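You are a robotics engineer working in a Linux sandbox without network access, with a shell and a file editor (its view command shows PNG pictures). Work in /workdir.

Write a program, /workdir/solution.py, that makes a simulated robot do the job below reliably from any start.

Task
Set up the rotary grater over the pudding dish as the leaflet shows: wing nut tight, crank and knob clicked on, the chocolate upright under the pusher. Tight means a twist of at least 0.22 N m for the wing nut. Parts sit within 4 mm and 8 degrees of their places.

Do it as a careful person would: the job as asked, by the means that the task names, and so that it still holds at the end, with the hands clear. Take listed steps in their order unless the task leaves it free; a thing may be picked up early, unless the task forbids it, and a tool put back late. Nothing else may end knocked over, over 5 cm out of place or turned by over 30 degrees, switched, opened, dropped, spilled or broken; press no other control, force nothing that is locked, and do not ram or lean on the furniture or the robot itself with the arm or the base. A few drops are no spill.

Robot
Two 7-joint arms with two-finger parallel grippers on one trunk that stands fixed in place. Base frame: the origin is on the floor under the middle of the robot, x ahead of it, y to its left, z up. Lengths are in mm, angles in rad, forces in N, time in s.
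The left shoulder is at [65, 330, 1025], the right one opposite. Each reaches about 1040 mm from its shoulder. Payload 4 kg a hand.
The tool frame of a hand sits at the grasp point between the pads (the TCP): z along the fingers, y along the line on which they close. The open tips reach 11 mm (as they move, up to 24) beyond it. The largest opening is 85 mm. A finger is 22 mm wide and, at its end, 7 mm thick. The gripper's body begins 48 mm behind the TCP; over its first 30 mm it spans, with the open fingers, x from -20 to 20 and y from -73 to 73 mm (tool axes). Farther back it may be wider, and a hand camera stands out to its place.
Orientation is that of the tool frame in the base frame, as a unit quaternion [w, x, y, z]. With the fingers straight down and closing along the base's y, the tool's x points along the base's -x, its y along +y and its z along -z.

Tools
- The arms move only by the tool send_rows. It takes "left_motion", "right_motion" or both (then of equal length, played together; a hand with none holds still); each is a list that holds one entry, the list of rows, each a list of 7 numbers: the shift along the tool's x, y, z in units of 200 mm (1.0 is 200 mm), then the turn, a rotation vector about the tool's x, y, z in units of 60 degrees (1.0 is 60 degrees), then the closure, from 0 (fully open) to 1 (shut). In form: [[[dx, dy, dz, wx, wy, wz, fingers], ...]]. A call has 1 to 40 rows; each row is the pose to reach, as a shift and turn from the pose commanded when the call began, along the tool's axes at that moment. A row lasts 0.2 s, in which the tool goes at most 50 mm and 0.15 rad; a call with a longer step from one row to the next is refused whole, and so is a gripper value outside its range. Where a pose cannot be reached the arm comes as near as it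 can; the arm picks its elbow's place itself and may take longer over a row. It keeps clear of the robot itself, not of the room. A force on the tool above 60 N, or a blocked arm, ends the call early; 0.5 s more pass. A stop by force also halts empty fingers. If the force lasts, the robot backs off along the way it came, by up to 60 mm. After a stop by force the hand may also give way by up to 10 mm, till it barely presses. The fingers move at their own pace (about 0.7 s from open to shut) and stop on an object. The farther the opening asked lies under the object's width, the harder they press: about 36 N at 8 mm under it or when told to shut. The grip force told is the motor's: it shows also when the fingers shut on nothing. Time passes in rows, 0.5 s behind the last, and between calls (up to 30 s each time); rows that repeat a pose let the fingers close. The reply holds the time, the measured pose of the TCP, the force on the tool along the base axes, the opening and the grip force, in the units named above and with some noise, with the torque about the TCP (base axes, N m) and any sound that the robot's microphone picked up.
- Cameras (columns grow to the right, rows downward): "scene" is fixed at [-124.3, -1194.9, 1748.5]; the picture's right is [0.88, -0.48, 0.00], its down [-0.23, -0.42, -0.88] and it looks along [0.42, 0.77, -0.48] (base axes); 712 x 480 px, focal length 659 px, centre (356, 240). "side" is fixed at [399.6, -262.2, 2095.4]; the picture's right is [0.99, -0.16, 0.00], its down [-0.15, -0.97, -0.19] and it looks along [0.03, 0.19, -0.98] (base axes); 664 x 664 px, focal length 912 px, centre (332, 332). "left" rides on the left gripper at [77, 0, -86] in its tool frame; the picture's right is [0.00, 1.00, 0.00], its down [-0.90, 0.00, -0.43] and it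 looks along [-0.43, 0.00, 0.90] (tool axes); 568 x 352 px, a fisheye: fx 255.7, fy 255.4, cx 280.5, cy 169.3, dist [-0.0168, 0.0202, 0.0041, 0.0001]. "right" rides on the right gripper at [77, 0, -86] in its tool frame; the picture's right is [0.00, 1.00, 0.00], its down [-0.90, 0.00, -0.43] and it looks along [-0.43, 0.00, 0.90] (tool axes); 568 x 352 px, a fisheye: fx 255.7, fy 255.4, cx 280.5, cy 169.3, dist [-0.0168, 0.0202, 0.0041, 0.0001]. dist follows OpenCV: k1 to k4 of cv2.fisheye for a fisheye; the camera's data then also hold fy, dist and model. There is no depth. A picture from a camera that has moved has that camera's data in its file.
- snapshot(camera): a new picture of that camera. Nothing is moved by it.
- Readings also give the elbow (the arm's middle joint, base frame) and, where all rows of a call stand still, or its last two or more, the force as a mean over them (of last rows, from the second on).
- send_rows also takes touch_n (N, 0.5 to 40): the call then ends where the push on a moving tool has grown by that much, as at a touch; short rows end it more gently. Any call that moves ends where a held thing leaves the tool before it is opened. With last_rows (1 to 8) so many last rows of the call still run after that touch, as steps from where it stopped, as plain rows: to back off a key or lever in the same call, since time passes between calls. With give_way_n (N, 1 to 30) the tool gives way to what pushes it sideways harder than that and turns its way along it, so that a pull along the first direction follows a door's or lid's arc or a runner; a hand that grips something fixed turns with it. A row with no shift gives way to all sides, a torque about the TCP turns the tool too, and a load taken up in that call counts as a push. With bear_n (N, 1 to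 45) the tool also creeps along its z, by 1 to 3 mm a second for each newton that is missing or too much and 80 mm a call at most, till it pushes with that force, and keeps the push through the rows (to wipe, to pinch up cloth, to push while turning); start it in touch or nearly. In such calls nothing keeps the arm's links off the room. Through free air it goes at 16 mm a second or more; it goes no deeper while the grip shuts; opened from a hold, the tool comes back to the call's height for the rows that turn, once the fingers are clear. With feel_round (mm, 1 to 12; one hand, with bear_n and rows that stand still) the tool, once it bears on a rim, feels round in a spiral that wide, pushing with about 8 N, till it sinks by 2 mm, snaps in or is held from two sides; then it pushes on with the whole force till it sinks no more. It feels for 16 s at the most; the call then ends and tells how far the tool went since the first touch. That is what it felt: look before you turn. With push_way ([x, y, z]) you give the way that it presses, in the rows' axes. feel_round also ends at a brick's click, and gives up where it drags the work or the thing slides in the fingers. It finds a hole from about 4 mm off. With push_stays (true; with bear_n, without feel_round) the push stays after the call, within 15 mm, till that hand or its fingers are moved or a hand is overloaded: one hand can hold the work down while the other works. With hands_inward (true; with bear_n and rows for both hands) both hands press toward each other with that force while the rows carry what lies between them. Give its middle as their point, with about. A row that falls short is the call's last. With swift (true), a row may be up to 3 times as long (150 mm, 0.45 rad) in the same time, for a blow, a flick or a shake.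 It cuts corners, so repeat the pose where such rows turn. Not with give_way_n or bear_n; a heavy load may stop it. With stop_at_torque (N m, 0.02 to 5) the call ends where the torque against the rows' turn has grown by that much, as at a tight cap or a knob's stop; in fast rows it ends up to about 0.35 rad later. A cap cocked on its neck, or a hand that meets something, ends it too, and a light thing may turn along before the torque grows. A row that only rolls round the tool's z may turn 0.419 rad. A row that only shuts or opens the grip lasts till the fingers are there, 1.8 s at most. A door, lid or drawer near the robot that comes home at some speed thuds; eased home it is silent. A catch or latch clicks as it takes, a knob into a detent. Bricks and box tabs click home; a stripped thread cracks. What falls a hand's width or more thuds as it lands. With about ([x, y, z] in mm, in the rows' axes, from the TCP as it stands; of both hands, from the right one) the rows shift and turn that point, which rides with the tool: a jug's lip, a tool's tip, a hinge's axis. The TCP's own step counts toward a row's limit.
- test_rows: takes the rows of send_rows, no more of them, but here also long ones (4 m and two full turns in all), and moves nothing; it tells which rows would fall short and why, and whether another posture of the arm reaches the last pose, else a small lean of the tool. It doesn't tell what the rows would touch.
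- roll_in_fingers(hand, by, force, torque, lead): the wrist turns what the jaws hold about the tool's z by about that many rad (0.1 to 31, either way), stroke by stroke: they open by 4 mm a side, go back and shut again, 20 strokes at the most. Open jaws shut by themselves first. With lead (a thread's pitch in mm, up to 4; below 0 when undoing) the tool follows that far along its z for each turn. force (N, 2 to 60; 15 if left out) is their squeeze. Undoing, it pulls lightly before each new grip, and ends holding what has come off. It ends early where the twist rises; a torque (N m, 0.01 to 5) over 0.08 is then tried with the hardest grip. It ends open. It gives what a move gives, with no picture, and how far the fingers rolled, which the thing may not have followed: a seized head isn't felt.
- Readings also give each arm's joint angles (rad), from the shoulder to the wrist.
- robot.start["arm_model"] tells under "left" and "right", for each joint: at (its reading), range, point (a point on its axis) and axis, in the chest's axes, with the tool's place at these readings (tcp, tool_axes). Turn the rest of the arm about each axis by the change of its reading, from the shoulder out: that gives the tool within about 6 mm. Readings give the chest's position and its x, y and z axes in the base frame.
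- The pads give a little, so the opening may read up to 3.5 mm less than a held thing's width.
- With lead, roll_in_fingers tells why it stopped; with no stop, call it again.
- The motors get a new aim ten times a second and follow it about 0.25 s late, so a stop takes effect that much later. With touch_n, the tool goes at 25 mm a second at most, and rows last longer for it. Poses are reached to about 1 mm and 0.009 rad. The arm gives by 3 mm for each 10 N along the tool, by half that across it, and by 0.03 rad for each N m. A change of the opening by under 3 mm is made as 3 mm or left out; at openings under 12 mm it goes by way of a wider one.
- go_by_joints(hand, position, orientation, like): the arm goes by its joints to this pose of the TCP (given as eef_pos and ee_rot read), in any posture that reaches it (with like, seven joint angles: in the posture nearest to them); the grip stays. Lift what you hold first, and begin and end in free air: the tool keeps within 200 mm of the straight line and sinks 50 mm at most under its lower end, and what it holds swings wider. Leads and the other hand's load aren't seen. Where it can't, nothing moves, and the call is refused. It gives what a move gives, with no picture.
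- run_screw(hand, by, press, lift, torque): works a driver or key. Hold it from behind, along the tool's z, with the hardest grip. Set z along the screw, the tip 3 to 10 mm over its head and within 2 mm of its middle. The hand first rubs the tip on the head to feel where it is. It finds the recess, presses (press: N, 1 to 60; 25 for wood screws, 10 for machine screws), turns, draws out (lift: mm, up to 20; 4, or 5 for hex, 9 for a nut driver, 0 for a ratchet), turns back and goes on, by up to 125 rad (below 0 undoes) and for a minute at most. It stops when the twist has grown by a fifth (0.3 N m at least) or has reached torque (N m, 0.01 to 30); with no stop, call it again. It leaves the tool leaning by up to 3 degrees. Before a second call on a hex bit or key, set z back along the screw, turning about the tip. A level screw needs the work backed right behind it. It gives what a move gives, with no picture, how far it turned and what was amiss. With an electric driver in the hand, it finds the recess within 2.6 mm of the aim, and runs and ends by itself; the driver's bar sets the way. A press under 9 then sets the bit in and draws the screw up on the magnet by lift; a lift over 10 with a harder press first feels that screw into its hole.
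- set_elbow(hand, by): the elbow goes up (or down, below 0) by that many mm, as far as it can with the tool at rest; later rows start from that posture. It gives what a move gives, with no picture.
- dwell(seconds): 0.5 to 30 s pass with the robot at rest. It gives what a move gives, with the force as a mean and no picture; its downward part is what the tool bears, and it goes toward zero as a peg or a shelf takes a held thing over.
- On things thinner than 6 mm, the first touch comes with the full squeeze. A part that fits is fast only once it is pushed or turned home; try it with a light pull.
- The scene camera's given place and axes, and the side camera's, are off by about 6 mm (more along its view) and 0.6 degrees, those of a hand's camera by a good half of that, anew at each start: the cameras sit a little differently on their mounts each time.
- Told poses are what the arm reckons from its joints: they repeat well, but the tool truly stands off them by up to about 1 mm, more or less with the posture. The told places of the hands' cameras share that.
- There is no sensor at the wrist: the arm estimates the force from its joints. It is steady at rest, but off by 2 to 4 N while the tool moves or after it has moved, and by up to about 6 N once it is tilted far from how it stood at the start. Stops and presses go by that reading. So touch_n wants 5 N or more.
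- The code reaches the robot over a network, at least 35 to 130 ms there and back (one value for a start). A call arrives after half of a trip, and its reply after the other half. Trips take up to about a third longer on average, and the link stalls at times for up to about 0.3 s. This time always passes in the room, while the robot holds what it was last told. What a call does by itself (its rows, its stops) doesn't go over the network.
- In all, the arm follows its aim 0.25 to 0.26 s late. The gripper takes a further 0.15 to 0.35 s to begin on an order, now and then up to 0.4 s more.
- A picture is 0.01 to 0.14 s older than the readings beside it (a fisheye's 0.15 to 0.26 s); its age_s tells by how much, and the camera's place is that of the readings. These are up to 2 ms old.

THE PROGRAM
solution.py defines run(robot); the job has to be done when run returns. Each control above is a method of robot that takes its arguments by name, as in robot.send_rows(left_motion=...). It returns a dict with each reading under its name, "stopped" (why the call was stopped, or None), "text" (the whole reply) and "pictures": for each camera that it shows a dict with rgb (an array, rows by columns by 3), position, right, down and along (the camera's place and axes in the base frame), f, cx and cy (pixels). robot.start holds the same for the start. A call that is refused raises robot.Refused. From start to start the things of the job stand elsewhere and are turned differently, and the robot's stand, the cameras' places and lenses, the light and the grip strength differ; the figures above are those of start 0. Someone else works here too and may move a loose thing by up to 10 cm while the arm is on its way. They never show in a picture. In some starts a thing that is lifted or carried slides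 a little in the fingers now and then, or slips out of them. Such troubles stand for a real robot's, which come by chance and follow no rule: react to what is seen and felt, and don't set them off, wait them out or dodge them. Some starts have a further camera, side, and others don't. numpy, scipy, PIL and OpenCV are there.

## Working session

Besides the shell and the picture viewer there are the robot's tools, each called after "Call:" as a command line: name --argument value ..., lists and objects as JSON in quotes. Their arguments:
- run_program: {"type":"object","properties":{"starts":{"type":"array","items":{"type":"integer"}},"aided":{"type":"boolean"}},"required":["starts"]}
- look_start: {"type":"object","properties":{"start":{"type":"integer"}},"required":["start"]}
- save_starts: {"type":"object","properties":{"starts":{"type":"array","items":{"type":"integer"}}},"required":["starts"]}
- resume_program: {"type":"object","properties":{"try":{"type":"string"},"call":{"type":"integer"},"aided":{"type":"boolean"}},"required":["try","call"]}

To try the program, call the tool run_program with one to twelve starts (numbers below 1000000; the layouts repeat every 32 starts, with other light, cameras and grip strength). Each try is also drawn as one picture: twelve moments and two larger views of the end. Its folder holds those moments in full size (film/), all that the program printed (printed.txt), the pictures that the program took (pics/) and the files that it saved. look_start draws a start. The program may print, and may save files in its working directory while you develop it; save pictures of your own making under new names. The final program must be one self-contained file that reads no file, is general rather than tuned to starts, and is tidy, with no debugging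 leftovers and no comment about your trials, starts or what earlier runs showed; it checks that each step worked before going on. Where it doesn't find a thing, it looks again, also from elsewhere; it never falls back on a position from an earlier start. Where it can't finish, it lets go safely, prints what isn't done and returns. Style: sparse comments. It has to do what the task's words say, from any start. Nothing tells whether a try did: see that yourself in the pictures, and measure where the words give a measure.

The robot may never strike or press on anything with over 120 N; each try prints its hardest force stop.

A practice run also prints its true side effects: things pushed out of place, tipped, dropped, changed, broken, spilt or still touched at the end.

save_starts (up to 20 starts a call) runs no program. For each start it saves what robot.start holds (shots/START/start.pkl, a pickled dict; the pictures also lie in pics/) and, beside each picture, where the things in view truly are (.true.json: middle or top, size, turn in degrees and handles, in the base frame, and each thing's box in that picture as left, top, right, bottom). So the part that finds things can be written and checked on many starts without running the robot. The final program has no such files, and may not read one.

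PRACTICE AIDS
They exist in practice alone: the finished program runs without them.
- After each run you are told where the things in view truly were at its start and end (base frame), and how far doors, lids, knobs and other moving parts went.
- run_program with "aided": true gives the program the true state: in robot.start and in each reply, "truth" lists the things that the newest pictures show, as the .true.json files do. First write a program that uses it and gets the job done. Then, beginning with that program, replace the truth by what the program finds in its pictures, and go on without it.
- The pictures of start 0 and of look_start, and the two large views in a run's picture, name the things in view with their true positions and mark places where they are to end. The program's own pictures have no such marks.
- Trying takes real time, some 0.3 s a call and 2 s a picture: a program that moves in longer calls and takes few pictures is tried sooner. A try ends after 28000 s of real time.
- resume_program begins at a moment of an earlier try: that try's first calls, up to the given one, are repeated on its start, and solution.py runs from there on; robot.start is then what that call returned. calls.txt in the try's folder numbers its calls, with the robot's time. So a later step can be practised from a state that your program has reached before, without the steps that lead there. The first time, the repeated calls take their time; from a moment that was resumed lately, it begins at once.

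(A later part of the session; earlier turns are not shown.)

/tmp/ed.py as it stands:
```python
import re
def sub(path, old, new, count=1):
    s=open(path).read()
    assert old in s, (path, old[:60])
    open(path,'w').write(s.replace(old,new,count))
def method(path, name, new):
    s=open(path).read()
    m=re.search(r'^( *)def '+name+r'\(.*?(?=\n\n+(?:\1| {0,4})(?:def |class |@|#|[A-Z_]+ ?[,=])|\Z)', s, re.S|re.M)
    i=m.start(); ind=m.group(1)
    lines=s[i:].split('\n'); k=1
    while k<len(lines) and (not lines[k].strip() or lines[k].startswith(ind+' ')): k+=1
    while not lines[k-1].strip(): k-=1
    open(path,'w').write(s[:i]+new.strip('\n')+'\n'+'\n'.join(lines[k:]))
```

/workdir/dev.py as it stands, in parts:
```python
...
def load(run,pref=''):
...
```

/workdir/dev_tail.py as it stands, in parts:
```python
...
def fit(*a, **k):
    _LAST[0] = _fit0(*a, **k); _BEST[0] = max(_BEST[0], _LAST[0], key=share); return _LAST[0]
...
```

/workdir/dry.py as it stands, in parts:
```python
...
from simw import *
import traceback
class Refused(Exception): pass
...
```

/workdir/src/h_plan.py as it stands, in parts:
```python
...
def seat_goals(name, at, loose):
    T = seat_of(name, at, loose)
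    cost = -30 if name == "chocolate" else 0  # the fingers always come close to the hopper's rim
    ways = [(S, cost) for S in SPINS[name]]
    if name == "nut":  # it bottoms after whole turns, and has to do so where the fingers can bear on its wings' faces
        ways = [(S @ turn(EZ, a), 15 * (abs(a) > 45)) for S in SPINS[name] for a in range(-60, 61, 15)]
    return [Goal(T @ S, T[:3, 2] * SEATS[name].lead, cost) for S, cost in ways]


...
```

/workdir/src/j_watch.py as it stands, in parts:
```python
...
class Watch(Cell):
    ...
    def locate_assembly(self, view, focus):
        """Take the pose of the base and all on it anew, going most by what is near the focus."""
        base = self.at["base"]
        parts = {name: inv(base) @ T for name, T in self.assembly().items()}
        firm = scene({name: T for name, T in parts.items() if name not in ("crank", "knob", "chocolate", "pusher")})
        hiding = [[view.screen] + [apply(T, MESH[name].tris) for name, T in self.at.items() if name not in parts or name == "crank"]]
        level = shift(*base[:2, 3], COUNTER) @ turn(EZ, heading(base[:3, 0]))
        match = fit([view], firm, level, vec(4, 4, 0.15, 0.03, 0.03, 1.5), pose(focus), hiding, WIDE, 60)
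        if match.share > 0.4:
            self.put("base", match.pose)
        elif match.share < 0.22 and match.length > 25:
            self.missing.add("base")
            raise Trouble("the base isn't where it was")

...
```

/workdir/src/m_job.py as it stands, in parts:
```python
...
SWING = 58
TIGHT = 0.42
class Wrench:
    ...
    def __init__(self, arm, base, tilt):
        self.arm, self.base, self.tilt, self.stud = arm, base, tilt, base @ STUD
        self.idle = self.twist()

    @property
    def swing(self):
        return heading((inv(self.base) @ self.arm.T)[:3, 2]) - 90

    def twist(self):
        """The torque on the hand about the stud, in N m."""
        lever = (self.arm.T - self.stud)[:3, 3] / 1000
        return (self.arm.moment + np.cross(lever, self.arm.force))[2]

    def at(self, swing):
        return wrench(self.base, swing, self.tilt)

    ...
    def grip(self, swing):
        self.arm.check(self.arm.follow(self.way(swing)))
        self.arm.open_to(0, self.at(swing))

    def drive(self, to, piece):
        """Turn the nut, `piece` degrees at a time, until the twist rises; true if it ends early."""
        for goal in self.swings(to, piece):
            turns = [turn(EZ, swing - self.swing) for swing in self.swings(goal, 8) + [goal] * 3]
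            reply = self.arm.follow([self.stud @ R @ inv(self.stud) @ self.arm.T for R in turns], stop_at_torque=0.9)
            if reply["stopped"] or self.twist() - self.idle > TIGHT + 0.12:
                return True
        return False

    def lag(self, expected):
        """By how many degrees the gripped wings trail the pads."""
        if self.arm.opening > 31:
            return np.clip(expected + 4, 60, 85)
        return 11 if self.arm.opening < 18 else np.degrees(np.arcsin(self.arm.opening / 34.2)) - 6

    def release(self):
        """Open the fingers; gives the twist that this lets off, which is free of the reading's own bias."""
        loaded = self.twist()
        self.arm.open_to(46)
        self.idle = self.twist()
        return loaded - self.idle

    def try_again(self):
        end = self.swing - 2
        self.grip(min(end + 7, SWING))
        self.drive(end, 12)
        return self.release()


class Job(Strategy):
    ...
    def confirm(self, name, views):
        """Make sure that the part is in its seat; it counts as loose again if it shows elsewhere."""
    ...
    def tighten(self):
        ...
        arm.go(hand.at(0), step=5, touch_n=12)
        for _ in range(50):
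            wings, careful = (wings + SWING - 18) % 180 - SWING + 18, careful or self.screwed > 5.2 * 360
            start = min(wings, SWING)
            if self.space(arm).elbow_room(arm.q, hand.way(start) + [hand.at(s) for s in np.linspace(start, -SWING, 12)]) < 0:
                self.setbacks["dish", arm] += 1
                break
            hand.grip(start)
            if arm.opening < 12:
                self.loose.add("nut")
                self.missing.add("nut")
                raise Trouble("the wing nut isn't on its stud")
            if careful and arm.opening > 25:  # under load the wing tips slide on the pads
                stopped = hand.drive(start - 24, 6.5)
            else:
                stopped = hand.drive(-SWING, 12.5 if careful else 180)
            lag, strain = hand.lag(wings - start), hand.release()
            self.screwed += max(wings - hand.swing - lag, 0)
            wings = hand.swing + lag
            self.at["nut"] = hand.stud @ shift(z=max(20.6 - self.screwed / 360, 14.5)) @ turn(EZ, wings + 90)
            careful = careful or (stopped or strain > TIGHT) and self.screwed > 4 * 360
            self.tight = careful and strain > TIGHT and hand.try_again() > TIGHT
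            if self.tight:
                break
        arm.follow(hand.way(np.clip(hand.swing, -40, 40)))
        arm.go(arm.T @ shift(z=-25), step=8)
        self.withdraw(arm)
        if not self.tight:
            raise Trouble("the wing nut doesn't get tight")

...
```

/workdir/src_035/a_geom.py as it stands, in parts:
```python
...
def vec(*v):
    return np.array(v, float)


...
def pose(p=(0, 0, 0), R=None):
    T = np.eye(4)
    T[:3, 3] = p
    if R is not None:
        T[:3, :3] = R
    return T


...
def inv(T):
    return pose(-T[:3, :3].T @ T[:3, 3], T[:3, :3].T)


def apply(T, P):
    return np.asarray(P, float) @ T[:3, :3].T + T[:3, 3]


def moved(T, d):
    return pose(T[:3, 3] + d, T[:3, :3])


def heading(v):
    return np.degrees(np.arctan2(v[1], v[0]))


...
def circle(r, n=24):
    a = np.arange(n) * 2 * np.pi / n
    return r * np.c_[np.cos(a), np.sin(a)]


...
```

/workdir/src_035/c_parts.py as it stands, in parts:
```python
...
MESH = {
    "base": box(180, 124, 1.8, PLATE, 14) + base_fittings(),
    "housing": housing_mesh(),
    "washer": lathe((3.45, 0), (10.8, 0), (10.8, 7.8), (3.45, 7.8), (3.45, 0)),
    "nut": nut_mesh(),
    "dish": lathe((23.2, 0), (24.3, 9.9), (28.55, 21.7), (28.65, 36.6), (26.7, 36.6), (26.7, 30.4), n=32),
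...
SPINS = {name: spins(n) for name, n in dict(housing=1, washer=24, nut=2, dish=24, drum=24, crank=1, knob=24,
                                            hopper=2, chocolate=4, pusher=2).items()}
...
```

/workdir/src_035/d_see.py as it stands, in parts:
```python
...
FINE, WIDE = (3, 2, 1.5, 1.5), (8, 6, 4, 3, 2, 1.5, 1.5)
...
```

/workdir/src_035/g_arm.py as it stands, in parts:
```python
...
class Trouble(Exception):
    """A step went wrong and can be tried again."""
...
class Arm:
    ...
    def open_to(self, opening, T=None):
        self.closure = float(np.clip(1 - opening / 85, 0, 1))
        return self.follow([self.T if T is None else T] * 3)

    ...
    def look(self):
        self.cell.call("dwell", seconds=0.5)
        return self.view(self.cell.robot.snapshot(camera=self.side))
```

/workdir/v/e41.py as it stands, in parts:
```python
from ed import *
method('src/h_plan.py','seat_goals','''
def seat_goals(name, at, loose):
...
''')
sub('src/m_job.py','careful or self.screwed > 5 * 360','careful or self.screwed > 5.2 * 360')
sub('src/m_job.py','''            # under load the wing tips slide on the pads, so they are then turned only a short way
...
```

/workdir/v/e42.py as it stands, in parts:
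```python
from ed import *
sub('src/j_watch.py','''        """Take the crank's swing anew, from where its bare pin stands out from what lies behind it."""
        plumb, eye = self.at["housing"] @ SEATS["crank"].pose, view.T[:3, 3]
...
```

```bash
cd /workdir && cp -r src src_037 && cat > v/e43.py <<'E'
from ed import *
f='src/m_job.py'
sub(f,'''        self.idle = self.twist()

    @property
    def swing(self):
        return heading((inv(self.base) @ self.arm.T)[:3, 2]) - 90
''','''        self.idle, self.narrowest, self.upset = self.twist(), np.inf, False

    @property
    def swing(self):
        return heading((inv(self.base) @ self.arm.T)[:3, 2]) - 90

    @property
    def pried(self):
        """Do the wings force the pads off the hub? That takes over twice the twist that is asked for."""
        return self.narrowest + 1.1 < self.arm.opening < 27
''')
sub(f,'''        self.arm.open_to(0, self.at(swing))

''','''        self.arm.open_to(0, self.at(swing))
        self.narrowest, self.upset = self.arm.opening, self.arm.opening < 12

''')
sub(f,'''        """Turn the nut, `piece` degrees at a time, until the twist rises; true if it ends early."""''','''        """Turn the nut, `piece` degrees at a time, until it resists; true if it ends early."""''')
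sub(f,'''            if reply["stopped"] or self.twist() - self.idle > TIGHT + 0.12:
''','''            self.narrowest = min(self.narrowest, self.arm.opening)
            self.upset = self.narrowest < 12 or "out of reach" in reply["text"]
            if reply["stopped"] or self.upset or self.pried or self.twist() - self.idle > TIGHT + 0.12:
''')
sub(f,'''    def try_again(self):
        end = self.swing - 2
        self.grip(min(end + 7, SWING))
        self.drive(end, 12)
        return self.release()
''','''    def holds_again(self):
        """Take the nut once more and turn it a little farther; true if it resists again."""
        end = max(self.swing - 5, -SWING - 2)
        self.grip(min(end + 10, SWING))
        self.drive(end, 12)
        blocked = self.pried or "torque" in (self.arm.cell.reply["stopped"] or "")
        return (self.release() > TIGHT or blocked) and not self.upset
''')
sub(f,'''            if arm.opening < 12:
                self.loose.add("nut")
                self.missing.add("nut")
                raise Trouble("the wing nut isn't on its stud")
            if careful''','''            if hand.upset and self.screwed < 180:
                self.loose.add("nut")
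                self.missing.add("nut")
                raise Trouble("the wing nut isn't on its stud")
            if hand.upset:
                hand.release()
                break
            if careful''')
sub(f,'''            lag, strain = hand.lag(wings - start), hand.release()
''','''            lag, pried, strain = hand.lag(wings - start), hand.pried, hand.release()
''')
sub(f,'''            careful = careful or (stopped or strain > TIGHT) and self.screwed > 4 * 360
            self.tight = careful and strain > TIGHT and hand.try_again() > TIGHT
            if self.tight:
                break
''','''            careful = careful or (stopped or strain > TIGHT) and self.screwed > 4 * 360
            self.tight = careful and not hand.upset and (pried or strain > TIGHT and hand.holds_again())
            if self.tight or hand.upset:
                break
''')
sub(f,'''raise Trouble("the wing nut doesn't get tight")''','''raise Trouble("the wing nut isn't tight yet")''')
sub('src/j_watch.py','''        match = fit([view], firm, level, vec(4, 4, 0.15, 0.03, 0.03, 1.5), pose(focus), hiding, WIDE, 60)
        if match.share > 0.4:
''','''
        def near(T):
            return fit([view], firm, T, vec(4, 4, 0.15, 0.03, 0.03, 1.5), pose(focus), hiding, WIDE, 60)

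        match = near(level)
        if match.share < 0.48:
            pushed = max((near(moved(level, vec(*d, 0))) for d in np.r_[circle(8, 6), circle(16, 10)]), key=share)
            match = near(pushed.pose) if pushed.share > max(match.share + 0.15, 0.5) else match
        if match.share > 0.4:
''')
sub('src/h_plan.py','15 * (abs(a) > 45)','max(abs(a) - 35, 0) / 2')
E
./py v/e43.py; grep -n "def circle" -A3 src/a_geom.py; cat > v/la.py <<'E'
from dev import *
import time
def mid(n): P=MESH[n].tris.reshape(-1,3); return (P.min(0)+P.max(0))/2
for run in ('37:30','37:45'):
    for s,v in load(run,'tighten')+load(run,'confirm'):
        st=s['state']; j=Job.__new__(Job); j.at=dict(st['at']); j.loose=set(st['loose']); j.missing=set()
        t={x['name']:x for x in s['truth']}
        if 'grater base' not in t: continue
        e0=apply(j.at['base'],mid('base'))-t['grater base']['centre']; t0=time.time()
        try: j.locate_assembly(v, j.at['nut'][:3,3])
        except Trouble as e: print(e)
        print(run,s['tag'],e0,apply(j.at['base'],mid('base'))-t['grater base']['centre'],round(time.time()-t0,1))
E
./py v/la.py; grep -h "locate_assembly" runs/03[567]_*/trace.txt | sed -E 's/.*M\(([0-9.]+),([0-9]+).*/\1 \2/' | sort -n | awk '{a[NR]=$0} END{print NR; for(i=1;i<=40;i++) printf "%s | ", a[i]}'
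```

```text
94:def circle(r, n=24):
95-    a = np.arange(n) * 2 * np.pi / n
96-    return r * np.c_[np.cos(a), np.sin(a)]
97-
37:30 tighten_@126 [-0.79  0.26  0.44] [-0.55 -0.12  0.47] 0.1
37:30 tighten_@287 [-10.55  -1.12   0.47] [ 0.25 -0.68  0.46] 1.9
37:30 tighten_@293 [-10.55  -1.12   0.47] [ 0.32 -0.84  0.52] 2.1
37:30 tighten_@310 [-10.55  -1.12   0.47] [ 0.04 -0.68  0.45] 1.9
37:30 tighten_@314 [-10.55  -1.12   0.47] [-0.13 -0.47  0.53] 2.1
37:30 tighten_@330 [-10.55  -1.12   0.47] [-0.   -0.59  0.47] 1.9
37:45 tighten_@165 [-0.31 -0.55  0.42] [ 0.   -0.02  0.45] 0.1
37:45 tighten_@362 [14.    5.98  0.45] [-0.15 -0.35  0.58] 2.0
391
0.34 271 | 0.34 273 | 0.49 137 | 0.52 125 | 0.52 88 | 0.53 118 | 0.54 100 | 0.54 79 | 0.55 149 | 0.57 120 | 0.57 121 | 0.57 122 | 0.57 167 | 0.58 233 | 0.59 113 | 0.59 119 | 0.59 189 | 0.60 125 | 0.60 127 | 0.60 140 | 0.60 80 | 0.60 9 | 0.60 96 | 0.61 119 | 0.61 136 | 0.61 136 | 0.61 139 | 0.61 140 | 0.61 143 | 0.61 251 | 0.61 59 | 0.61 82 | 0.62 128 | 0.62 128 | 0.62 141 | 0.63 120 | 0.63 129 | 0.63 145 | 0.63 146 | 0.63 279 | 
```

```bash
cd /workdir && cat > v/e44.py <<'E'
from ed import *
f='src/m_job.py'
sub(f,'''            if hand.upset and self.screwed < 180:
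                self.loose.add("nut")
                self.missing.add("nut")
                raise Trouble("the wing nut isn't on its stud")
''','')
sub(f,'''        if not self.tight:
            raise Trouble("the wing nut isn't tight yet")''','''        if hand.narrowest < 12 and self.screwed < 180:
            view = arm.look()
            self.locate_assembly(view, self.at["nut"][:3, 3])
            self.confirm("nut", [view])
        if not self.tight:
            raise Trouble("the wing nut isn't tight yet")''')
sub(f,'''self.pried or "torque" in (self.arm.cell.reply["stopped"] or "")''','''self.pried or bool(self.arm.cell.reply["stopped"])''')
E
./py v/e44.py; sed -n '/^class Wrench/,/^class Job/p' src/m_job.py;  sed -n '/def tighten/,/def turn_base/p' src/m_job.py; cat dryt.py | head -70
```

```text
class Wrench:
    """An arm at work on the wing nut; its swing round the stud is in degrees, and falls as the nut goes on."""

    def __init__(self, arm, base, tilt):
        self.arm, self.base, self.tilt, self.stud = arm, base, tilt, base @ STUD
        self.idle, self.narrowest, self.upset = self.twist(), np.inf, False

    @property
    def swing(self):
        return heading((inv(self.base) @ self.arm.T)[:3, 2]) - 90

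    @property
    def pried(self):
        """Do the wings force the pads off the hub? That takes over twice the twist that is asked for."""
        return self.narrowest + 1.1 < self.arm.opening < 27

    def twist(self):
        """The torque on the hand about the stud, in N m."""
        lever = (self.arm.T - self.stud)[:3, 3] / 1000
        return (self.arm.moment + np.cross(lever, self.arm.force))[2]

    def at(self, swing):
        return wrench(self.base, swing, self.tilt)

    def swings(self, to, step):
        return np.linspace(self.swing, to, int(abs(to - self.swing) / step) + 2)[1:].tolist()

    def way(self, to):
        return [self.at(swing) for swing in self.swings(to, 8) + [to] * 2]

    def grip(self, swing):
        self.arm.check(self.arm.follow(self.way(swing)))
        self.arm.open_to(0, self.at(swing))
        self.narrowest, self.upset = self.arm.opening, self.arm.opening < 12

    def drive(self, to, piece):
        """Turn the nut, `piece` degrees at a time, until it resists; true if it ends early."""
        for goal in self.swings(to, piece):
            turns = [turn(EZ, swing - self.swing) for swing in self.swings(goal, 8) + [goal] * 3]
            reply = self.arm.follow([self.stud @ R @ inv(self.stud) @ self.arm.T for R in turns], stop_at_torque=0.9)
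            self.narrowest = min(self.narrowest, self.arm.opening)
            self.upset = self.narrowest < 12 or "out of reach" in reply["text"]
            if reply["stopped"] or self.upset or self.pried or self.twist() - self.idle > TIGHT + 0.12:
                return True
        return False

    def lag(self, expected):
        """By how many degrees the gripped wings trail the pads."""
        if self.arm.opening > 31:
            return np.clip(expected + 4, 60, 85)
        return 11 if self.arm.opening < 18 else np.degrees(np.arcsin(self.arm.opening / 34.2)) - 6

    def release(self):
        """Open the fingers; gives the twist that this lets off, which is free of the reading's own bias."""
        loaded = self.twist()
        self.arm.open_to(46)
        self.idle = self.twist()
        return loaded - self.idle

    def holds_again(self):
        """Take the nut once more and turn it a little farther; true if it resists again."""
        end = max(self.swing - 5, -SWING - 2)
        self.grip(min(end + 10, SWING))
        self.drive(end, 12)
        blocked = self.pried or bool(self.arm.cell.reply["stopped"])
        return (self.release() > TIGHT or blocked) and not self.upset


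class Job(Strategy):
    def tighten(self):
        """Turn the wing nut stroke by stroke, taking it now by its hub, now by its wing tips."""
        arm, tilt, posture = self.nut_postures()
        self.busy = arm
        self.park(self.other(arm))
        arm.open_to(46)
        self.travel(arm, wrench(self.at["base"], 0, tilt) @ shift(z=-45), posture)
        view = arm.look()
        self.locate_assembly(view, self.at["nut"][:3, 3])
        self.locate_wings(view)
        hand, careful = Wrench(arm, self.at["base"], tilt), False
        wings = heading((inv(hand.base) @ self.at["nut"])[:3, 0]) - 90
        arm.go(hand.at(0), step=5, touch_n=12)
        for _ in range(50):
            wings, careful = (wings + SWING - 18) % 180 - SWING + 18, careful or self.screwed > 5.2 * 360
            start = min(wings, SWING)
            if self.space(arm).elbow_room(arm.q, hand.way(start) + [hand.at(s) for s in np.linspace(start, -SWING, 12)]) < 0:
                self.setbacks["dish", arm] += 1
                break
            hand.grip(start)
            if hand.upset:
                hand.release()
                break
            if careful and arm.opening > 25:  # under load the wing tips slide on the pads
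                stopped = hand.drive(start - 24, 6.5)
            else:
                stopped = hand.drive(-SWING, 12.5 if careful else 180)
            lag, pried, strain = hand.lag(wings - start), hand.pried, hand.release()
            self.screwed += max(wings - hand.swing - lag, 0)
            wings = hand.swing + lag
            self.at["nut"] = hand.stud @ shift(z=max(20.6 - self.screwed / 360, 14.5)) @ turn(EZ, wings + 90)
            careful = careful or (stopped or strain > TIGHT) and self.screwed > 4 * 360
            self.tight = careful and not hand.upset and (pried or strain > TIGHT and hand.holds_again())
            if self.tight or hand.upset:
                break
        arm.follow(hand.way(np.clip(hand.swing, -40, 40)))
        arm.go(arm.T @ shift(z=-25), step=8)
        self.withdraw(arm)
        if hand.narrowest < 12 and self.screwed < 180:
            view = arm.look()
            self.locate_assembly(view, self.at["nut"][:3, 3])
            self.confirm("nut", [view])
        if not self.tight:
            raise Trouble("the wing nut isn't tight yet")

    def turn_base(self):
src=open('dry.py').read()
a=src.index('        def tighten(s):'); b=src.index('        def locate(s')
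src=src[:a]+'''        def tighten(s):
            s.expect=15.8
            try: Job.tighten(s)
            finally: out.append(f'screwed {s.screwed} tight {s.tight}')
            raise Lost('stop')
        def locate_wings(s,*a): pass
'''+src[b:]
src=src.replace("s.reply=dict(s.reply,stopped=None,text='')","s.reply=dict(s.reply,stopped=None,text='')\n            for a in s.arms: s.reply[a.side+'_moment']=[0,0,0.7*(s.screwed>2100 and a.closure>0.99)]")
exec(src)
```

```bash
cd /workdir && cat > v/e45.py <<'E'
from ed import *
sub('src/h_plan.py','max(abs(a) - 35, 0) / 2) for S in SPINS[name] for a in range(-60, 61, 15)]','8 * (a in (-60, 45))) for S in SPINS[name] for a in range(-60, 46, 15)]')
E
./py v/e45.py; ./mk.sh
sed -i 's/^        def tighten(s):$/        def tighten(s):\n            if os.environ.get("NUT"): raise Lost("stop")/; s/^import traceback/import traceback, os/' dry.py
(NUT=1 timeout 560 ./py dry.py $(seq 0 2 30) > v/dryA.txt 2>&1 & NUT=1 timeout 560 ./py dry.py $(seq 1 2 31) > v/dryB.txt 2>&1; wait); cat v/dryA.txt v/dryB.txt | cut -c1-230
```

```text
== 0 8s 60 houR | wasR | nutR | LOST stop []
== 2 9s 69 houL | wasL | nutR | LOST stop []
== 4 8s 57 houL | wasL | nutL | LOST stop []
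== 6 10s 91 **LAY hopper r c16 w42 lean 20/20 up[0. 0. 1.]** | houL | wasL | nutL | LOST stop []
== 8 13s 61 houL | wasR | nutR | LOST stop []
== 10 7s 63 houR | wasR | nutL | LOST stop []
== 12 9s 100 **LAY nut r c28 w16 lean 10/10 up[0. 0. 1.]** | houL | wasR | nutR | LOST stop []
== 14 17s 89 **LAY knob r c19 w24 lean 4/8 up[-0.1  1.   0.1]** | houL | wasL | nutL | LOST stop []
== 16 7s 66 houL | wasR | nutR | LOST stop []
== 18 19s 88 houR | wasR | **LAY knob r c15 w24 lean 4/8 up[0.1 1.  0.1]** | nutR | LOST stop []
== 20 8s 61 houL | wasR | nutR | LOST stop []
== 22 6s 63 houR | wasL | nutL | LOST stop []
== 24 6s 65 houR | wasR | nutL | LOST stop []
== 26 6s 73 TURN | houL | wasL | nutL | LOST stop []
== 28 9s 91 **LAY pusher r c14 w26 lean 20/20 up[0. 0. 1.]** | houL | wasL | nutR | LOST stop []
== 30 6s 59 houL | wasR | nutR | LOST stop []
== 1 12s 88 **LAY hopper r c5 w42 lean 0/0 up[0. 0. 1.]** | houL | wasL | nutL | LOST stop []
== 3 9s 74 houL | wasR | nutR | LOST stop []
== 5 7s 61 houL | wasL | nutR | LOST stop []
== 7 29s 135 houL | wasR | **LAY chocolate r c14 w22 lean 10/10 up[0. 0. 1.]** | **LAY pusher l c15 w26 lean 20/20 up[0. 0. 1.]** | **LAY nut l c21 w16 lean 0/0 up[0. 0. 1.]** | nutL | LOST stop []
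== 9 6s 58 houR | wasR | nutR | LOST stop []
== 11 6s 63 houR | wasL | nutR | LOST stop []
== 13 11s 89 houR | wasR | **LAY drum r c47 w52 lean 40/44 up[0.1 1.  0.1]** | nutL | LOST stop []
== 15 10s 75 houL | wasR | nutR | LOST stop []
== 17 9s 64 houR | wasR | nutL | LOST stop []
== 19 9s 72 houL | wasR | nutL | LOST stop []
== 21 7s 66 houL | wasL | nutL | LOST stop []
== 23 10s 84 TURN | houR | wasL | nutR | LOST stop []
== 25 8s 73 houL | wasR | nutR | LOST stop []
== 27 8s 72 houL | wasR | nutR | LOST stop []
== 29 7s 64 houR | wasL | nutR | LOST stop []
== 31 10s 98 TURN | **LAY chocolate l c13 w22 lean 0/0 up[0. 0. 1.]** | TURN | houR | wasR | nutR | LOST stop []
```

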